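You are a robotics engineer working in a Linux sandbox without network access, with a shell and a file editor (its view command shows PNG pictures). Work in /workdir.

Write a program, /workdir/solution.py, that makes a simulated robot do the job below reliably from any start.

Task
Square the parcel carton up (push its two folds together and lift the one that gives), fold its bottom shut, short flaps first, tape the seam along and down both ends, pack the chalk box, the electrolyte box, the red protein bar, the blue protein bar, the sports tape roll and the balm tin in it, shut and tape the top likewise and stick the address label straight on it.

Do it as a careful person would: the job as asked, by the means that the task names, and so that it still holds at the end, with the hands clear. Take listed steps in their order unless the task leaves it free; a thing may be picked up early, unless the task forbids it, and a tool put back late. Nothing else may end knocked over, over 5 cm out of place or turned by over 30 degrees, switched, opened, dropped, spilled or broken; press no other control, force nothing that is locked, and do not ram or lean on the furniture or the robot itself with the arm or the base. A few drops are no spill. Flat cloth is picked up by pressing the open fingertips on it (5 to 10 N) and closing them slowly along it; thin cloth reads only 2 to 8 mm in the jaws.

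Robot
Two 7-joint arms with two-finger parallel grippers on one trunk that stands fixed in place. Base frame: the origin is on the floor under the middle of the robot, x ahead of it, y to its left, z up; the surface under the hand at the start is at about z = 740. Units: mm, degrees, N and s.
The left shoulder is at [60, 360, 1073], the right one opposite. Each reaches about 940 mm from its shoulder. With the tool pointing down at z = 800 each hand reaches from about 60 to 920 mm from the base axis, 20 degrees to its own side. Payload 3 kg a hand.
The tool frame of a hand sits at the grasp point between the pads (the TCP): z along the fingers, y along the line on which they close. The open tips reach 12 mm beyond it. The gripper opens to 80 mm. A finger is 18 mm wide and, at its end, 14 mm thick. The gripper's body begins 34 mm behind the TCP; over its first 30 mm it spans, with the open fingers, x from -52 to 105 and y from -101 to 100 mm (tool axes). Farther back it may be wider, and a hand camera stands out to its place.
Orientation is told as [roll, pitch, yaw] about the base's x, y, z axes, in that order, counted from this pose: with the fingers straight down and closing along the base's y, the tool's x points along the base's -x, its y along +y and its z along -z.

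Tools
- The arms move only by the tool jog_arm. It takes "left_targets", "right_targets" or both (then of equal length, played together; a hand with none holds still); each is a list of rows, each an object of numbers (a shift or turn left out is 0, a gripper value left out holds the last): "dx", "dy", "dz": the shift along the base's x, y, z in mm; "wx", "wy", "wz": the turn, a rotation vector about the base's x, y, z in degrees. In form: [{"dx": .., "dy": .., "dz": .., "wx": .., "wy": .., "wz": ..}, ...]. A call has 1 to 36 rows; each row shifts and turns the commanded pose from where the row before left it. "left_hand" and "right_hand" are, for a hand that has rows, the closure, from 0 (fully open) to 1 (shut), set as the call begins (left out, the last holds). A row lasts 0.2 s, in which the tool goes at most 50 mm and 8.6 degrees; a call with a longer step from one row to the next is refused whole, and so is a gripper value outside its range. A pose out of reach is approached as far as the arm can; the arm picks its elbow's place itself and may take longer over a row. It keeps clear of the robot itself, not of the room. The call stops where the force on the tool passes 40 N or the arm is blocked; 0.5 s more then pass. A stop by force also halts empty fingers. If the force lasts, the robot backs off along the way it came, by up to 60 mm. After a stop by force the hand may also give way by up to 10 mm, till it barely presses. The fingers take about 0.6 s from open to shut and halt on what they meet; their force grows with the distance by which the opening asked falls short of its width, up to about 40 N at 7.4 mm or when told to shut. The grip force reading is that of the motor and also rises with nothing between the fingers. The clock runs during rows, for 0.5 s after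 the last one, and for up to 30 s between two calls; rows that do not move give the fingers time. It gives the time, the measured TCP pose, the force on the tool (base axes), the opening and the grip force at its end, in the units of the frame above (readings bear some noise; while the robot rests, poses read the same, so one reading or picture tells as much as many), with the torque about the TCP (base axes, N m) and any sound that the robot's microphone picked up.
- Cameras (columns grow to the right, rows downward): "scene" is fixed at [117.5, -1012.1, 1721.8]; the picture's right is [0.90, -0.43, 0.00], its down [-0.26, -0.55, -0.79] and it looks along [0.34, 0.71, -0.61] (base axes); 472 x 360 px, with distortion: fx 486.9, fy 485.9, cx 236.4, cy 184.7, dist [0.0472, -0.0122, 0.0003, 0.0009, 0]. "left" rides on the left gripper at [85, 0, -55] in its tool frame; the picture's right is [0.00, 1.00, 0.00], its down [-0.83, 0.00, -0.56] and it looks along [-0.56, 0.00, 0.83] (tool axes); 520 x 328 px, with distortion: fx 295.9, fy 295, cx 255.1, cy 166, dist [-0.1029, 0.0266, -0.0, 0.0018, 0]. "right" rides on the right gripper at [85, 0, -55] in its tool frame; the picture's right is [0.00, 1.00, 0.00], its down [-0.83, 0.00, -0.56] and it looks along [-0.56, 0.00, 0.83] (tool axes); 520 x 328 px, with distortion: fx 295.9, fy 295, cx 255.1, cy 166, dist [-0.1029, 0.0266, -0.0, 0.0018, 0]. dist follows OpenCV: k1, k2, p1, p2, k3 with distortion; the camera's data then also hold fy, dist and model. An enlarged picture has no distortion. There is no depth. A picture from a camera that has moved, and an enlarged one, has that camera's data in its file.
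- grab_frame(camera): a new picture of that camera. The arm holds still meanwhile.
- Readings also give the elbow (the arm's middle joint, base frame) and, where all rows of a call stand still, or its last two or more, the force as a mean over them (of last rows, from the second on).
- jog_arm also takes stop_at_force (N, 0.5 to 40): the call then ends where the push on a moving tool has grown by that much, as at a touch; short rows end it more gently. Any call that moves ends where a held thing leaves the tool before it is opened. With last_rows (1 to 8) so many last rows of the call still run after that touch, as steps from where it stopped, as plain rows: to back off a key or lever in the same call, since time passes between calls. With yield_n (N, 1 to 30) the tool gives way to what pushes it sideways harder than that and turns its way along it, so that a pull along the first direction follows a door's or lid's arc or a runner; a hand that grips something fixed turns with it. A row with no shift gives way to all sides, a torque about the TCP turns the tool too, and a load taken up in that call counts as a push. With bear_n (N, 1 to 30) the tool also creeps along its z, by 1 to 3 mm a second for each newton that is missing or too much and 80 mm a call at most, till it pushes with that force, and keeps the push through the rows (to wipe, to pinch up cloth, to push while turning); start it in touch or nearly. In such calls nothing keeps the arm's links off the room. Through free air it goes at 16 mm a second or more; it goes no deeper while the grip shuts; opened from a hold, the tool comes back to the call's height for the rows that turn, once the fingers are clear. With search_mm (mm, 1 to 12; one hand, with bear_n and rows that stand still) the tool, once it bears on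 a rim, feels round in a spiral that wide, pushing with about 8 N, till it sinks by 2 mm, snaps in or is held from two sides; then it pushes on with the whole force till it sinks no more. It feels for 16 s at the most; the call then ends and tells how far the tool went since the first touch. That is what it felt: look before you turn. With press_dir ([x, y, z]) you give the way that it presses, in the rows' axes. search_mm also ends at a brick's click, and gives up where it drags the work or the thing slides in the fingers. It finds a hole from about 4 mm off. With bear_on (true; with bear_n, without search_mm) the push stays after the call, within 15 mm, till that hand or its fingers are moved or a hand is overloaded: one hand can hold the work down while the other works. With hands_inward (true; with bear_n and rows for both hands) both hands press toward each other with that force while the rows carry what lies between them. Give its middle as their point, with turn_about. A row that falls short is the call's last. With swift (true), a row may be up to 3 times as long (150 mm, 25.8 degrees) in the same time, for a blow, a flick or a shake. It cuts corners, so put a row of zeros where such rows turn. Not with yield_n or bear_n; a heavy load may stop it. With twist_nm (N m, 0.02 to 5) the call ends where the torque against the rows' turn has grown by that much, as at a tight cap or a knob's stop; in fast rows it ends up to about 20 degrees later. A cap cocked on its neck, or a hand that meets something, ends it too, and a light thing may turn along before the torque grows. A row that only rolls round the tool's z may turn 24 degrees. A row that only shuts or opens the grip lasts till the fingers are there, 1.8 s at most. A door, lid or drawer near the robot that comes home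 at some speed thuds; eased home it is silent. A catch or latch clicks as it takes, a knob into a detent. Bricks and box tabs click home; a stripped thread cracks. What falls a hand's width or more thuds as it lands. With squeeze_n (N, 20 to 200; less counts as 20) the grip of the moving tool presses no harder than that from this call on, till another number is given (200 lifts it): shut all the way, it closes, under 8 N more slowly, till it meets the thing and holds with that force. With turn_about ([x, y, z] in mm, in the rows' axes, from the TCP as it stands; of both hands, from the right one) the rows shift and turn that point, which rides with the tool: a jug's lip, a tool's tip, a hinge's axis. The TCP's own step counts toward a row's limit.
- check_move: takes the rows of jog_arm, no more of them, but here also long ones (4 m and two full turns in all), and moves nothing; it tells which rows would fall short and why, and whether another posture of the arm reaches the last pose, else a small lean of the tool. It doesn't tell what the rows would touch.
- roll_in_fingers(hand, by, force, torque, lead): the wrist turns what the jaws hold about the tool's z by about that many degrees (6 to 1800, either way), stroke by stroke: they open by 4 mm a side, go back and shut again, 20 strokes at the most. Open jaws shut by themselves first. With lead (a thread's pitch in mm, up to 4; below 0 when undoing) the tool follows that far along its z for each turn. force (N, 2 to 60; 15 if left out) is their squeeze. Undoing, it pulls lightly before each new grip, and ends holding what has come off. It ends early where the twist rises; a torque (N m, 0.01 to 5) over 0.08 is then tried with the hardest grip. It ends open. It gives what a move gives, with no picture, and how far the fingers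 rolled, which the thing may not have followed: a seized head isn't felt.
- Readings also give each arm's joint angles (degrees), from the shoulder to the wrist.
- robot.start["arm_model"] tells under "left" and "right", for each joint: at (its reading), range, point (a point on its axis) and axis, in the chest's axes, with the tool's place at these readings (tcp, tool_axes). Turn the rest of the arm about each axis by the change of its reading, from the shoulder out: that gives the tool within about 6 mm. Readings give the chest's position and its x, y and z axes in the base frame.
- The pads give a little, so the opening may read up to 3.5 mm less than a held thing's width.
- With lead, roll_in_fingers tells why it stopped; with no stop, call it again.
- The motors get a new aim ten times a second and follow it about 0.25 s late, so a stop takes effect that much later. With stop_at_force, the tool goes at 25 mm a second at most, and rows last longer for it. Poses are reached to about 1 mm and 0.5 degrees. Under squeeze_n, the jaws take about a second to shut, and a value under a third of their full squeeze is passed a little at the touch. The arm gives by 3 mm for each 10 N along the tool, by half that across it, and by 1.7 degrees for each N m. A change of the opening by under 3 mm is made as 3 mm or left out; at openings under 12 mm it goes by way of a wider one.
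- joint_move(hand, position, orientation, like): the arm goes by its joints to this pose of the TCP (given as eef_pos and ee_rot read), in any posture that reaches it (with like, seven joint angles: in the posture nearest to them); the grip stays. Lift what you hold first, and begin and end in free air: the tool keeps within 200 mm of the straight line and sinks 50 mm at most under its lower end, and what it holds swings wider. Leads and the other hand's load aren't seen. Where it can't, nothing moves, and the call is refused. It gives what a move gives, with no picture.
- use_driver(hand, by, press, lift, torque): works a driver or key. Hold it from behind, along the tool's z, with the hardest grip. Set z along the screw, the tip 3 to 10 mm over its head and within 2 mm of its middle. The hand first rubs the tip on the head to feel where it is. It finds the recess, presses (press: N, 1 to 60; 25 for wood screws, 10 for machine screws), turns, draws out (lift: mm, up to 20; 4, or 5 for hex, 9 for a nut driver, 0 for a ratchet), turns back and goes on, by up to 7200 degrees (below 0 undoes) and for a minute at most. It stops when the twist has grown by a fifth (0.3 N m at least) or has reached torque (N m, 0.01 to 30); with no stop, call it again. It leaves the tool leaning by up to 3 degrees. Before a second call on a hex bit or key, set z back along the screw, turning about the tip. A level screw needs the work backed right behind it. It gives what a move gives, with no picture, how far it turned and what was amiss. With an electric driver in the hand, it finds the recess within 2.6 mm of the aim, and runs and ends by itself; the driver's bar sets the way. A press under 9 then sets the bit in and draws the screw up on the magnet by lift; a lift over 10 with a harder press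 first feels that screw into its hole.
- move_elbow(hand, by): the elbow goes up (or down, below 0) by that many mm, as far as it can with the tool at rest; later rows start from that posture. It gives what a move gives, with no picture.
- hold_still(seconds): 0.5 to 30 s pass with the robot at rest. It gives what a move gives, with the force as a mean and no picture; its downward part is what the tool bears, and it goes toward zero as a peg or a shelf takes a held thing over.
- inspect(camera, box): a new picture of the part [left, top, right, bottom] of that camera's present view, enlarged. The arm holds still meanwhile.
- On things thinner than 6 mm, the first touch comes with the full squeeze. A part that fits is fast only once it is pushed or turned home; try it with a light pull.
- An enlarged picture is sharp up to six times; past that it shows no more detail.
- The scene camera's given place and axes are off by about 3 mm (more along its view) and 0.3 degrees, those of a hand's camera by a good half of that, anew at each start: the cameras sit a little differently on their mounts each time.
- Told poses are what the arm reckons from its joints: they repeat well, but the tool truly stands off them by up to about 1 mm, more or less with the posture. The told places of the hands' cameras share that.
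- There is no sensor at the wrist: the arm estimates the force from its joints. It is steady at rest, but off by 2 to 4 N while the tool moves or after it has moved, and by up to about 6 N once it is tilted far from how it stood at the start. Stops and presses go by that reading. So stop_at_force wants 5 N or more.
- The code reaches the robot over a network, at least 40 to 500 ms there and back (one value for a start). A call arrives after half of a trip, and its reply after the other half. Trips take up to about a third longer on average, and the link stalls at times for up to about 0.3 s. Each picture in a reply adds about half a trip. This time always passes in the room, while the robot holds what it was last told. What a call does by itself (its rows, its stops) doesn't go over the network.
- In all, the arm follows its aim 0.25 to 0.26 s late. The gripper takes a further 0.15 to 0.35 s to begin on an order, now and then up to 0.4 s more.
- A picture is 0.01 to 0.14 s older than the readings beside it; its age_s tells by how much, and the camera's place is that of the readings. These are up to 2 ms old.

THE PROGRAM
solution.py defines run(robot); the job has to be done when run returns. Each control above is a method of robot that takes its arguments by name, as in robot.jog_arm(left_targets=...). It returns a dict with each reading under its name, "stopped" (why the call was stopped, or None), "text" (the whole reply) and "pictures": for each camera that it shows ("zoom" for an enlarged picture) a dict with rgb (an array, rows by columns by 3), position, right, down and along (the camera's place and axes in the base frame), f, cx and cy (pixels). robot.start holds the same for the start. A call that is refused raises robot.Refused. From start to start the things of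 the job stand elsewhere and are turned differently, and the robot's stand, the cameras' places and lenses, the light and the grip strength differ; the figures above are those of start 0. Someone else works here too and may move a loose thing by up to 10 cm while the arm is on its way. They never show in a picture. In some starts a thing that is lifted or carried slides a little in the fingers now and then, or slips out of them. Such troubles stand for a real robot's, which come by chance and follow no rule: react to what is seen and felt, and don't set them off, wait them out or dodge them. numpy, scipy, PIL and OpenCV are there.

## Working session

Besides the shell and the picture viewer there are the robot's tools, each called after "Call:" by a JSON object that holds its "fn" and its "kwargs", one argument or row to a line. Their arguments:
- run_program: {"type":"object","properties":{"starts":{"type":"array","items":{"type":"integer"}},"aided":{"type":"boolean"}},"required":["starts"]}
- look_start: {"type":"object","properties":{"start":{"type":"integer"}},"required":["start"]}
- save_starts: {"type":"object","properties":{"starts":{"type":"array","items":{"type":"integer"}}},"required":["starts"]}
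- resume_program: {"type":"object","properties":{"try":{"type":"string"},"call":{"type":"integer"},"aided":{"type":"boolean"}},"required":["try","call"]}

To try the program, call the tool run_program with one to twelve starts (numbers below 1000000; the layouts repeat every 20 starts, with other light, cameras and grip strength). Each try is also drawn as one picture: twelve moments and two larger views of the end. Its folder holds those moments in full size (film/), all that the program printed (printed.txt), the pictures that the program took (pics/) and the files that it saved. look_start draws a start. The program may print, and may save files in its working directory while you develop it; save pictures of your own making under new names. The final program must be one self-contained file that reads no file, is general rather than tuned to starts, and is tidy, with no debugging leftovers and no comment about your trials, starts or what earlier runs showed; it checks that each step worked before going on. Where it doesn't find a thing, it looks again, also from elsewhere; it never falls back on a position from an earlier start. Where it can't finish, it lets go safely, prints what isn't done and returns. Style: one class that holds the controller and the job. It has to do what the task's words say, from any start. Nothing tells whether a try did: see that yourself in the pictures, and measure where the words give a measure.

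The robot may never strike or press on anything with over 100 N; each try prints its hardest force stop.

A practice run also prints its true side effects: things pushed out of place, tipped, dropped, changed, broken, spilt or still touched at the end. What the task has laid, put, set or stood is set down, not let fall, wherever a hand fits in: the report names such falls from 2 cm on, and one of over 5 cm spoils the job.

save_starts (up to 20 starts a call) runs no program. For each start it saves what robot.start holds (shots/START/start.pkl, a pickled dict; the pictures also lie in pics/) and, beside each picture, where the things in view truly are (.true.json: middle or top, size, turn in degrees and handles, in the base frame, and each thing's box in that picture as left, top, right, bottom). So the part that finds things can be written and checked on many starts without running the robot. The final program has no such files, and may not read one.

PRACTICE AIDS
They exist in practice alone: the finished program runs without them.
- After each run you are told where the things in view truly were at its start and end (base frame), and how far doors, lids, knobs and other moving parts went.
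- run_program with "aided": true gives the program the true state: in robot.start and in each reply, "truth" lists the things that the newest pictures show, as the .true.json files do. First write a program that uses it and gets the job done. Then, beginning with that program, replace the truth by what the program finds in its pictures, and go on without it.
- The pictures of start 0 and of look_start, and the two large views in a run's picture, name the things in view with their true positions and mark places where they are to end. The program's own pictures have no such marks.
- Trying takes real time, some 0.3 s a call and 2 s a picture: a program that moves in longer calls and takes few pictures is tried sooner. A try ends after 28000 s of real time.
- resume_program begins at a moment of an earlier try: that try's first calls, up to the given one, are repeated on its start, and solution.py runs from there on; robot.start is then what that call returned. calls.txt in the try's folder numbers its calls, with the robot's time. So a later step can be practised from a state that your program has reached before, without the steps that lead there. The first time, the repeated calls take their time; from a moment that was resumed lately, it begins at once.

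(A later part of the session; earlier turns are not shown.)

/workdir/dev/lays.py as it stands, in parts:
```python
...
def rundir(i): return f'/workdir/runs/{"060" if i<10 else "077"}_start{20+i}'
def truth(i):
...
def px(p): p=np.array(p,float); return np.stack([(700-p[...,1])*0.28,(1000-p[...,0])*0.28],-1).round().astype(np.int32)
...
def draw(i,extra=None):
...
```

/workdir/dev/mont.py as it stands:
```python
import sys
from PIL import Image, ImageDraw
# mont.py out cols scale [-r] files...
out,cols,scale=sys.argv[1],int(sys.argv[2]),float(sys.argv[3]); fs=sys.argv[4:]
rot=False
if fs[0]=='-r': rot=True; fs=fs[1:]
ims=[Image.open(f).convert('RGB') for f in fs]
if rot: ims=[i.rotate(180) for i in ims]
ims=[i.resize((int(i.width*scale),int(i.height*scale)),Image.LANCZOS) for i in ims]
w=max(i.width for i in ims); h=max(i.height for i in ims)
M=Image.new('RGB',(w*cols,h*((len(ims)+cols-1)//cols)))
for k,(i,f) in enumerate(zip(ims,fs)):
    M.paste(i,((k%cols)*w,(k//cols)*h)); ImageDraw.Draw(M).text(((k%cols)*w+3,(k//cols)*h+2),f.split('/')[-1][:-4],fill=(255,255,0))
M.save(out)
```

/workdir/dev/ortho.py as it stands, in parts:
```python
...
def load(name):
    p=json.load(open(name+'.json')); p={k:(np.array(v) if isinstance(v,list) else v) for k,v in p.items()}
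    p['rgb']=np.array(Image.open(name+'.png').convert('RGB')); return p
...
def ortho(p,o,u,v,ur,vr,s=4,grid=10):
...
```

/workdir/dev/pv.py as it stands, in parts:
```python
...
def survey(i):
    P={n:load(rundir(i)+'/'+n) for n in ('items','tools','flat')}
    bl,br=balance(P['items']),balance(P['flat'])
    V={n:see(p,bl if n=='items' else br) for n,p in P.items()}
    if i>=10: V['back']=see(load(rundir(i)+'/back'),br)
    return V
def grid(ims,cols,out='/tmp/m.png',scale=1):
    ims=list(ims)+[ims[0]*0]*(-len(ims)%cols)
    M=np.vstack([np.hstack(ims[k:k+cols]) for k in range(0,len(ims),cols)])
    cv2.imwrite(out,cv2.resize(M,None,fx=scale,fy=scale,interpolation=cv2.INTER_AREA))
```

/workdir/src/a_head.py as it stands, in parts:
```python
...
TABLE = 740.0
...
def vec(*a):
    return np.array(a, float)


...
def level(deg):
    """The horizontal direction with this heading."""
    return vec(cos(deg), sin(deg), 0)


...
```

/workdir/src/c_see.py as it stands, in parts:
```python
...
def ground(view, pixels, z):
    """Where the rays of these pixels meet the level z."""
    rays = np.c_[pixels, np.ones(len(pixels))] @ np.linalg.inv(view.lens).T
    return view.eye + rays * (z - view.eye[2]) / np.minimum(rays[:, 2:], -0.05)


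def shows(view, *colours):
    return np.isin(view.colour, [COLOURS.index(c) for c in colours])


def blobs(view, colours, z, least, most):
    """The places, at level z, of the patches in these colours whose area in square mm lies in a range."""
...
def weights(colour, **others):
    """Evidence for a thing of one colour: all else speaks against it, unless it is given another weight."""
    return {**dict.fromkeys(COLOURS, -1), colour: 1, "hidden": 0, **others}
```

```bash
cd /workdir && cat > dev/p3.py <<'EOF'
exec(open('/workdir/dev/pv.py').read())
F=np.load('/tmp/F.npy')
def best(views,shape,w,guesses,spread):
    return max((fit(views,shape,w,g,spread) for g in guesses),key=lambda r:r[1],default=(np.zeros(3),-1))
E=[]
for i in range(20):
    T=truth(i); V=survey(i); f=F[i]
    al=100*112.2/((f[3]-f[2])/2); d=vec(-((f[2]+f[3])/2-255.1)*al/296, (248-166)*97/295-(f[:2].mean()-166)*(al-3)/295, 100-al)
    row=[]
    for use in (0,1):
        W={}
        for n in ('flat','tools'):
            p=load(rundir(i)+'/'+n); W[n]=V[n]._replace(eye=V[n].eye+use*d@[p['right'],p['down'],p['along']])
        c=T['parcel carton']; f=vec(*c['centre'][:2],0)+85*level(c['yaw'])
        p,q=best([W['flat']],flat,CARD,[(*b[:2],-90) for b in blobs(W['flat'],['card'],748,50000,150000)],(30,30,15)); row+=list(p-(*f[:2],c['yaw']))[:2]
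        p,q=best([W['tools']],gun,weights('red',grey=-0.3,white=-0.3,black=-0.3),[(b[0]-35,b[1]-8,0) for b in blobs(W['tools'],['red'],793,3000,9000)],(15,15,10))
        row+=list(p[:2]-T['gun']['centre'][:2]) if 'gun' in T else [np.nan]*2
        p,q=best([W['tools']],label,weights('white',grey=-0.2),[(*b[:2],0) for b in blobs(W['tools'],['white'],815,4000,12000)],(10,10,20)); row+=list(p[:2]-T['address label']['centre'][:2])
    E.append([*d,*row])
np.set_printoptions(suppress=True,linewidth=200,precision=1)
E=np.array(E); print(np.nanmean(E,0)); print(np.nanstd(E,0)); print(E[:,[0,1,2,9,10,11,12,13,14]])
EOF
python3 dev/p3.py
```

```text
[ 0.3 -0.  -0.1  0.4 -1.6  1.5  0.5  0.8 -0.6  0.5 -1.4  1.4  0.6  0.7 -0.4]
[1.2 1.  1.2 1.8 2.  1.9 1.9 1.6 2.  1.3 1.1 1.3 1.1 1.1 0.9]
[[ 0.2 -0.3 -1.8  0.8 -0.6  2.   0.8  0.7  0.6]
 [-1.8 -0.2 -0.8  0.8 -1.2  1.9  0.4  2.  -0.5]
 [-0.3  1.7  0.5  0.9 -0.9  0.5  1.1  0.1  0.4]
 [-0.3  0.6  0.6  0.7  1.6  2.6  2.4  2.3  0.9]
 [ 1.   0.2  1.1 -2.2 -2.8 -1.  -0.2 -1.7 -1.3]
 [ 1.7 -1.4  1.4  0.7 -1.5  2.3  0.1  1.4 -1.1]
 [ 1.   1.2 -0.5 -1.6 -1.5 -1.1  0.8 -0.1 -0.2]
 [ 1.4 -0.  -1.5 -0.2 -1.7  1.6  1.5 -0.3  0.4]
 [ 2.1  0.8 -1.7 -0.9 -2.6  nan  nan  0.5 -1.5]
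 [ 1.3  0.7  2.  -0.3 -2.4 -0.4 -0.9 -0.9 -0.9]
 [ 0.2  0.1  2.2 -0.5 -1.8 -0.  -0.2  0.4 -1. ]
 [-0.9 -2.2 -2.5  1.1 -1.   2.4 -0.1  1.8 -0.8]
 [ 0.2 -0.2  1.1  1.1 -0.   nan  nan  0.5  0.9]
 [-0.4  0.3 -0.9  1.3 -1.1  1.3  0.7  0.   0. ]
 [-2.  -0.3  0.2  0.9 -1.7  1.3  0.9 -0.3 -0.1]
 [ 1.2  1.8 -0.2  2.8 -2.5  3.5 -0.5  2.6 -1.4]
 [-0.2 -0.9  0.1  2.5 -3.1  1.8 -1.2  1.6 -1.7]
 [ 2.  -0.  -0.1 -0.5 -0.8  2.   1.1  0.6 -0.9]
 [-2.  -1.6 -0.6 -0.4  0.3  1.1  3.8  1.2  1.3]
 [ 0.6 -0.7 -1.1  2.4 -2.7  2.7 -0.2  1.6 -1.7]]
```

```bash
cd /workdir && cat > dev/p4.py <<'EOF'
exec(open('/workdir/dev/pv.py').read())
import pickle
found=pickle.load(open('/workdir/dev/found.pkl','rb'))
def largest(view,*colours):
    mask=cv2.morphologyEx(shows(view,*colours).astype(np.uint8),cv2.MORPH_OPEN,np.ones((7,7)))
    n,lab,st,_=cv2.connectedComponentsWithStats(mask)
    return lab,st
ims=[]
for i in range(20):
    V=survey(i); o=found[i]; T=truth(i)
    lab,st=largest(V['tools'],'table'); k=1+np.argmax(st[1:,4]); P=ground(V['tools'],np.argwhere(lab==k)[:,::-1],TABLE)
    o['edge']=np.percentile(P[:,0],0.3)
    feet=[]
    for n,v in V.items():
        lab,st=largest(v,'white')
        for k in range(1,len(st)):
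            P=ground(v,np.argwhere(lab==k)[:,::-1],TABLE)
            if st[k,2]>70 and P[:,0].min()>650 and abs(P[:,1].mean())<300: feet.append((int(P[:,0].min()),int(P[P[:,0]<P[:,0].min()+30][:,1].min()),int(P[P[:,0]<P[:,0].min()+30][:,1].max())))
    o['foot']=min([f[0] for f in feet],default=900)
    print(i,int(o['edge']),feet,T.get('leaflet',{}).get('centre'))
    t0=lays.truth
    def tr(i):
        T=t0(i); T.setdefault('gun',dict(centre=o['gun'][:2],yaw=o['gun'][2])); T.pop('leaflet',None); return T
    lays.truth=tr
    def ex(im,T):
        cv2.line(im,tuple(lays.px([o['edge'],700])),tuple(lays.px([o['edge'],-700])),(200,120,0)); cv2.line(im,tuple(lays.px([o['foot'],200])),tuple(lays.px([o['foot'],-200])),(0,0,0),2)
    ims.append(lays.draw(i,ex)); lays.truth=t0
grid(ims,4); pickle.dump(found,open('/workdir/dev/found.pkl','wb'))
EOF
rm -f /tmp/m.png; python3 dev/p4.py
```

```text
0 387 [] None
1 324 [(828, -115, 156)] [919.0, -65.0, 873.0]
2 434 [] None
3 327 [(767, -29, 91), (805, -353, -292), (766, -54, 66), (780, -206, -71)] [878.0, -144.0, 873.0]
4 322 [(758, -39, 113), (762, -81, 59)] [857.0, -25.0, 873.0]
5 436 [] None
6 322 [(709, -69, 70), (711, -221, -177), (711, -79, 60)] [807.0, -25.0, 873.0]
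7 324 [(692, 177, 286), (689, -123, 102), (691, -137, 146)] None
8 436 [] None
9 323 [(713, -199, -129), (713, -30, 109)] [807.0, 25.0, 873.0]
10 384 [(864, -132, 140)] None
11 323 [(797, -131, 143), (800, -132, 142)] None
12 436 [(883, -149, 122)] None
13 322 [(713, -65, 72), (712, -223, -177), (713, -79, 61), (713, -249, 198)] [807.0, -25.0, 873.0]
14 324 [(816, -32, 170), (811, -111, 191)] [914.0, 96.0, 873.0]
15 386 [(883, -165, 111)] None
16 326 [(764, -39, 70), (767, -81, 152), (767, -250, 196)] [857.0, -25.0, 873.0]
17 388 [(770, 136, 252), (772, -8, 146), (773, -173, 129)] [866.0, 47.0, 873.0]
18 387 [(840, -251, 74), (840, -125, 152)] None
19 322 [(746, -154, -13), (752, -4, 122), (739, -325, -251), (745, -157, 118)] [839.0, -98.0, 873.0]
```

View /tmp/m.png

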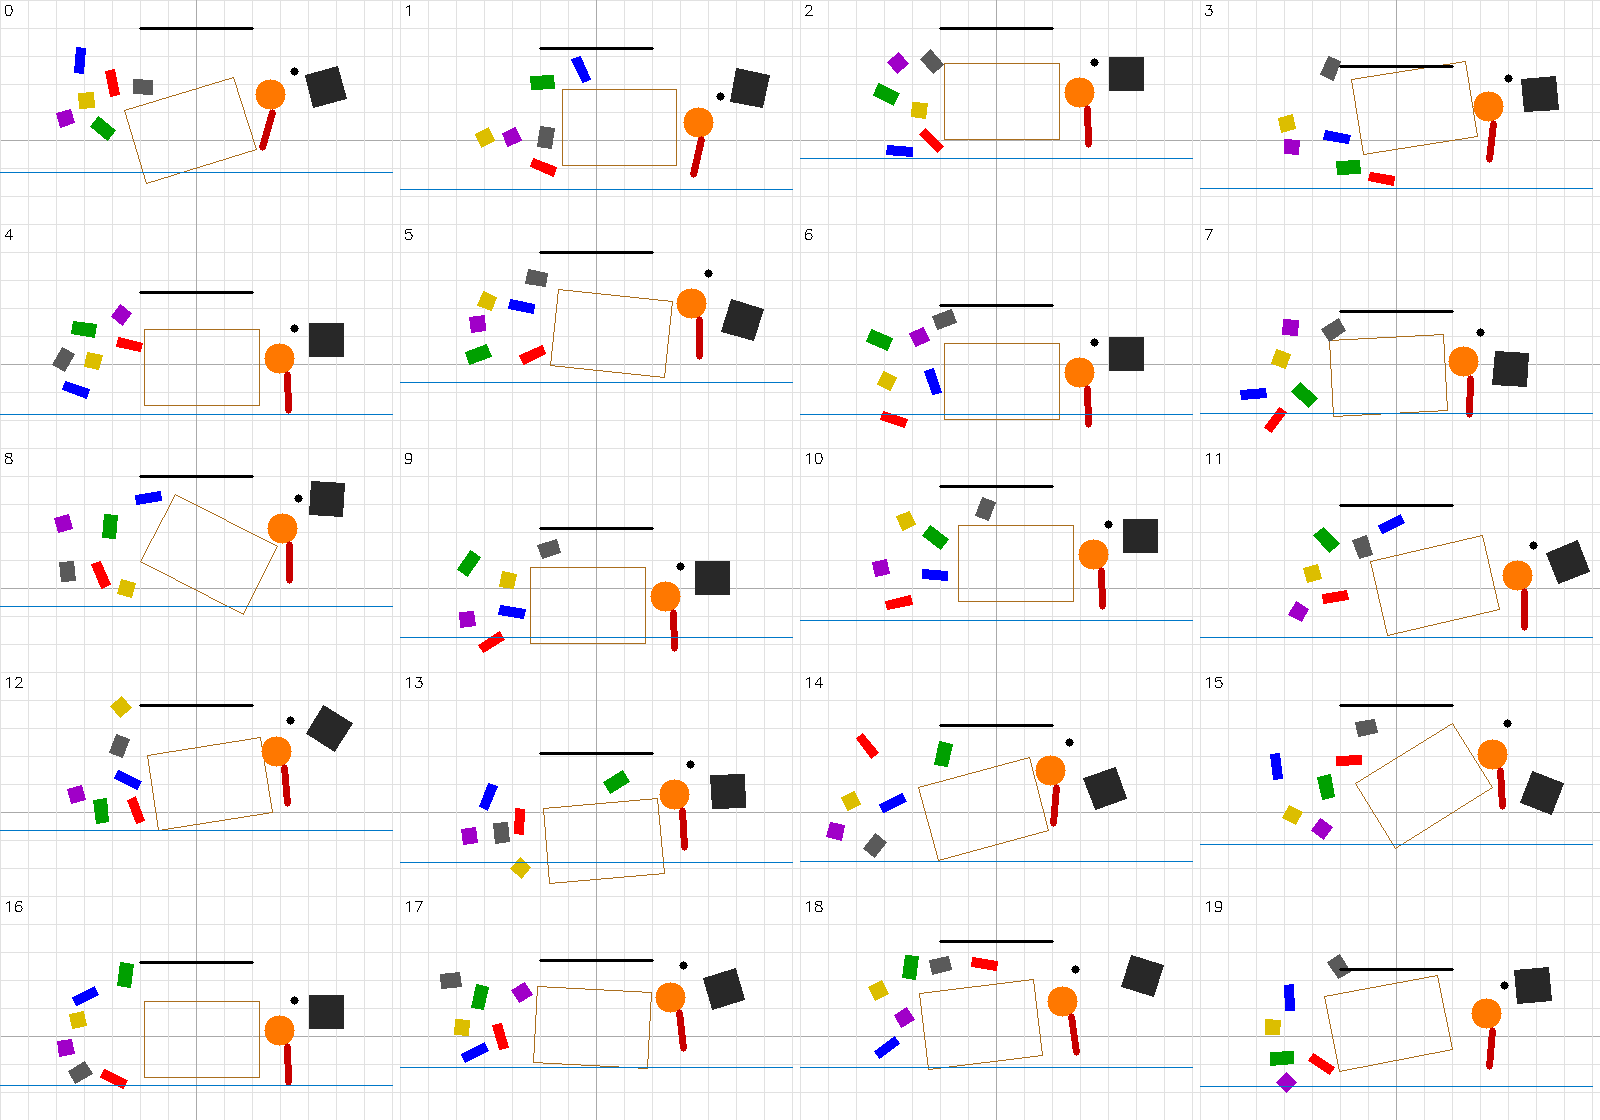

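```bash
cd /workdir
python3 - <<'EOF'
exec(open('/workdir/dev/pv.py').read())
import pickle; from ortho import ortho
found=pickle.load(open('/workdir/dev/found.pkl','rb'))
ims=[]
for i,z in ((11,744),(14,744),(3,750),(0,750)):
    g=found[i]['gun']; p=load(rundir(i)+'/tools')
    ims.append(ortho(p,vec(g[0],g[1],z),level(g[2]),level(g[2]+90),(-170,180),(-80,110),s=2,grid=20)[...,::-1])
grid(ims,2)
EOF
```

```text
(no output)
```

View /tmp/m.png

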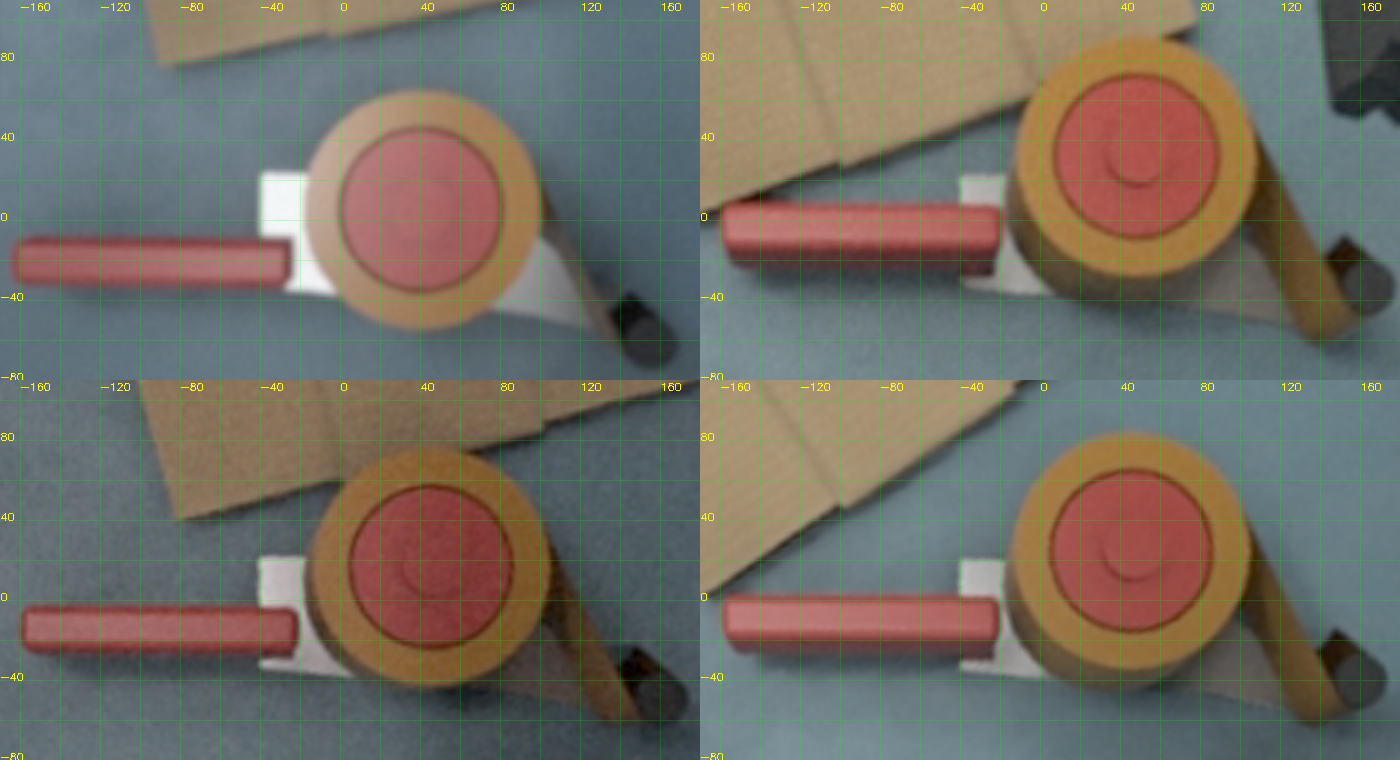

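```bash
cd /workdir && sed -n '/^def run/,$p' runs/075_start24/solution.py; cat runs/075_start24/log.txt | cut -c1-170; cat runs/076_start24/log.txt | cut -c1-150; ls runs/073_start24/*.png runs/076_start24/*.png | xargs -n1 basename | tr '\n' ' '
```

```text
def run(robot):
    b=Packer(robot); c=vec(513,-13,740); s=level(116.8); b.centre=c; b.height=105; far=np.cross(s,Z)
    def lab():
        t=b.T.get('address label'); log('     ',t and (t['centre'],t['size'],t['yaw'],t['tilt'],t['foot_top_z']))
    try:
        d=X; edge=vec(506,-465,815); pitch=35
        tool=frame(d*cos(pitch)-Z*sin(pitch),Z)
        grip=edge+d*13-tool[:,2]*12,tool
        b.set_jaws('right',36)
        b.swing('right',[shifted(grip,-d*50+Z*60),shifted(grip,-d*40),grip,shifted(grip,Z*150)])
        b.move(right=shifted(grip,-d*40)); b.move(right=grip,step=8); b.trace('at'); lab()
        b.set_jaws('right',0); b.trace('shut'); lab()
        for k in range(6):
            b.nudge('right',Z*20-d*4,step=5); b.trace('up%d'%k); lab()
        b.trace('hang','right'); lab()
    except Trouble as t: log('TROUBLE',t); b.trace('x')
at t945 [591, 26, 792] -63.0 90 ktf=90 kw=90 rtf=90 rw=90 L [0,0,0] o66.2 m35 R [-1,-1,0] o36.1 m5
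      ([563.0, -465.0, 815.0], [76.0, 114.0, 0.0], -90.0, 0, [814.0, 816.0])
shut t948 [591, 26, 792] -63.0 90 ktf=90 kw=90 rtf=90 rw=90 L [0,0,0] o66.2 m35 R [-1,0,16] o3.1 m5
      ([564.0, -465.0, 822.0], [76.0, 114.0, 0.0], -90.0, 0, [815.0, 829.0])
up0 t950 [591, 26, 792] -63.0 90 ktf=90 kw=90 rtf=90 rw=90 L [1,0,0] o66.2 m35 R [0,-1,-1] o0.2 m6
      ([558.0, -465.0, 829.0], [76.0, 114.0, 0.0], -90.0, 8, [815.0, 843.0])
up1 t952 [591, 26, 792] -63.0 90 ktf=90 kw=90 rtf=90 rw=90 L [1,0,1] o66.2 m35 R [-1,-1,-1] o0.2 m7
      ([552.0, -465.0, 839.0], [76.0, 114.0, 0.0], -90.0, 25, [815.0, 863.0])
up2 t955 [591, 26, 792] -63.0 90 ktf=90 kw=90 rtf=90 rw=90 L [1,0,1] o66.2 m35 R [0,0,-2] o0.2 m8
      ([543.0, -465.0, 849.0], [76.0, 114.0, 0.0], -90.0, 38, [815.0, 883.0])
up3 t957 [591, 26, 792] -63.0 90 ktf=90 kw=90 rtf=90 rw=90 L [1,0,1] o66.2 m35 R [0,-1,0] o0.2 m10
      ([533.0, -465.0, 863.0], [76.0, 114.0, 0.0], -90.0, 47, [824.0, 903.0])
up4 t960 [591, 26, 792] -63.0 90 ktf=90 kw=90 rtf=90 rw=90 L [0,0,1] o66.2 m35 R [1,-2,0] o0.2 m11
      ([529.0, -465.0, 884.0], [76.0, 114.0, 0.0], -90.0, 47, [844.0, 923.0])
up5 t962 [591, 26, 792] -63.0 90 ktf=90 kw=90 rtf=90 rw=90 L [0,0,1] o66.2 m35 R [0,0,-2] o0.2 m13
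      ([525.0, -465.0, 903.0], [76.0, 114.0, 0.0], -90.0, 47, [864.0, 943.0])
hang t962 [591, 26, 792] -63.0 90 ktf=90 kw=90 rtf=90 rw=90 L [0,0,1] o66.2 m35 R [0,0,-2] o0.2 m13
      ([525.0, -465.0, 903.0], [76.0, 114.0, 0.0], -90.0, 47, [864.0, 943.0])
[ 22.   8.   1. 128.  58.  64. -40.]
over t976 [591, 26, 792] -63.0 90 ftf=90 ktf=90 kw=90 ltf=90 lw=90 L [0,-4,0] o31.2 m18 R [1,-2,-2] o0.2 m46
      21.6 -42.8 933.0 26.0 51 [890.0, 975.0]
h85 t979 [591, 26, 792] -63.0 90 ftf=90 ktf=90 kw=90 ltf=90 lw=90 L [0,-4,0] o31.2 m18 R [0,-2,0] o0.2 m45
      22.1 -43.7 888.0 26.0 51 [846.0, 931.0]
h70 t981 [591, 26, 792] -63.0 90 ftf=90 ktf=90 kw=90 ltf=90 lw=90 L [0,-3,0] o31.2 m18 R [0,-2,-1] o0.2 m46
      15.4 -43.8 880.0 26.0 39 [844.0, 916.0]
h50 t983 [591, 26, 792] -63.0 90 ftf=90 ktf=90 kw=90 ltf=90 lw=90 L [0,-4,0] o31.2 m18 R [0,-2,-2] o0.2 m47
      9.6 -43.3 870.0 26.0 26 [844.0, 895.0]
h34 t985 [591, 26, 792] -63.0 90 ftf=90 ktf=90 kw=90 ltf=90 lw=90 L [0,-4,0] o31.2 m18 R [1,-3,-2] o0.2 m47
      6.0 -42.9 862.0 27.0 14 [844.0, 880.0]
press t989 [] None None ftf=90 ktf=90 kw=90 ltf=90 lw=90 L [-2,-2,6] o31.2 m39 R [1,-3,-2] o0.2 m47
      6.0 -42.9 862.0 26.0 15 [845.0, 880.0]
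wipe t992 [] None None ftf=90 ktf=90 kw=90 L [-4,5,11] o31.5 m38 R [2,-6,0] o0.2 m47
      3.8 -42.9 863.0 26.0 17 [845.0, 881.0]
open t995 [] None None ftf=90 ktf=90 kw=90 L [-4,3,10] o31.5 m38 R [0,-1,-2] o16.3 m47
      0.6 -43.4 860.0 26.0 21 [845.0, 875.0]
back t997 [] None None ftf=90 ktf=90 kw=90 L [-4,3,10] o31.5 m38 R [-1,0,-2] o16.3 m47
      0.6 -43.4 858.0 26.0 14 [844.0, 872.0]
back t999 [] None None ftf=90 ktf=90 kw=90 L [-3,3,10] o31.5 m38 R [-1,0,-2] o16.3 m48
      -1.6 -43.4 847.0 26.0 6 [844.0, 850.0]
back t1001 [] None None ftf=90 ktf=90 kw=90 rtf=90 rw=90 L [-4,3,10] o31.5 m38 R [-1,-1,-3] o16.3 m48
      -1.6 -43.4 847.0 26.0 5 [844.0, 849.0]
back t1002 [] None None ftf=90 ktf=90 kw=90 rtf=90 rw=90 L [-4,3,10] o31.5 m38 R [-2,0,-2] o16.3 m48
      -1.6 -43.4 847.0 26.0 5 [844.0, 849.0]
film.png t01_short.png t02_shortoff.png t03_hold.png t04_f40.png t05_f1.png t06_f2.png t07_shut.png t08_gripped.png t09_lifted.png t10_wall.png t11_up.png t12_top.png t13_brace.png t14_end.png t15_corner.png t16_down.png t17_cut.png t18_off.png t19_laid.png t20_left.png film.png t01_over.png t02_h85.png t03_h70.png t04_h50.png t05_h34.png t06_press.png t07_wipe.png t08_open.png t09_back.png t10_back.png t11_back.png t12_back.png 
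```

```bash
cd /workdir && python3 dev/mont.py /tmp/m.png 3 1.0 runs/073_start24/t09_lifted.png runs/073_start24/t08_gripped.png runs/076_start24/t01_over.png runs/076_start24/t05_h34.png runs/076_start24/t12_back.png runs/073_start24/t18_off.png
```

```text
(no output)
```

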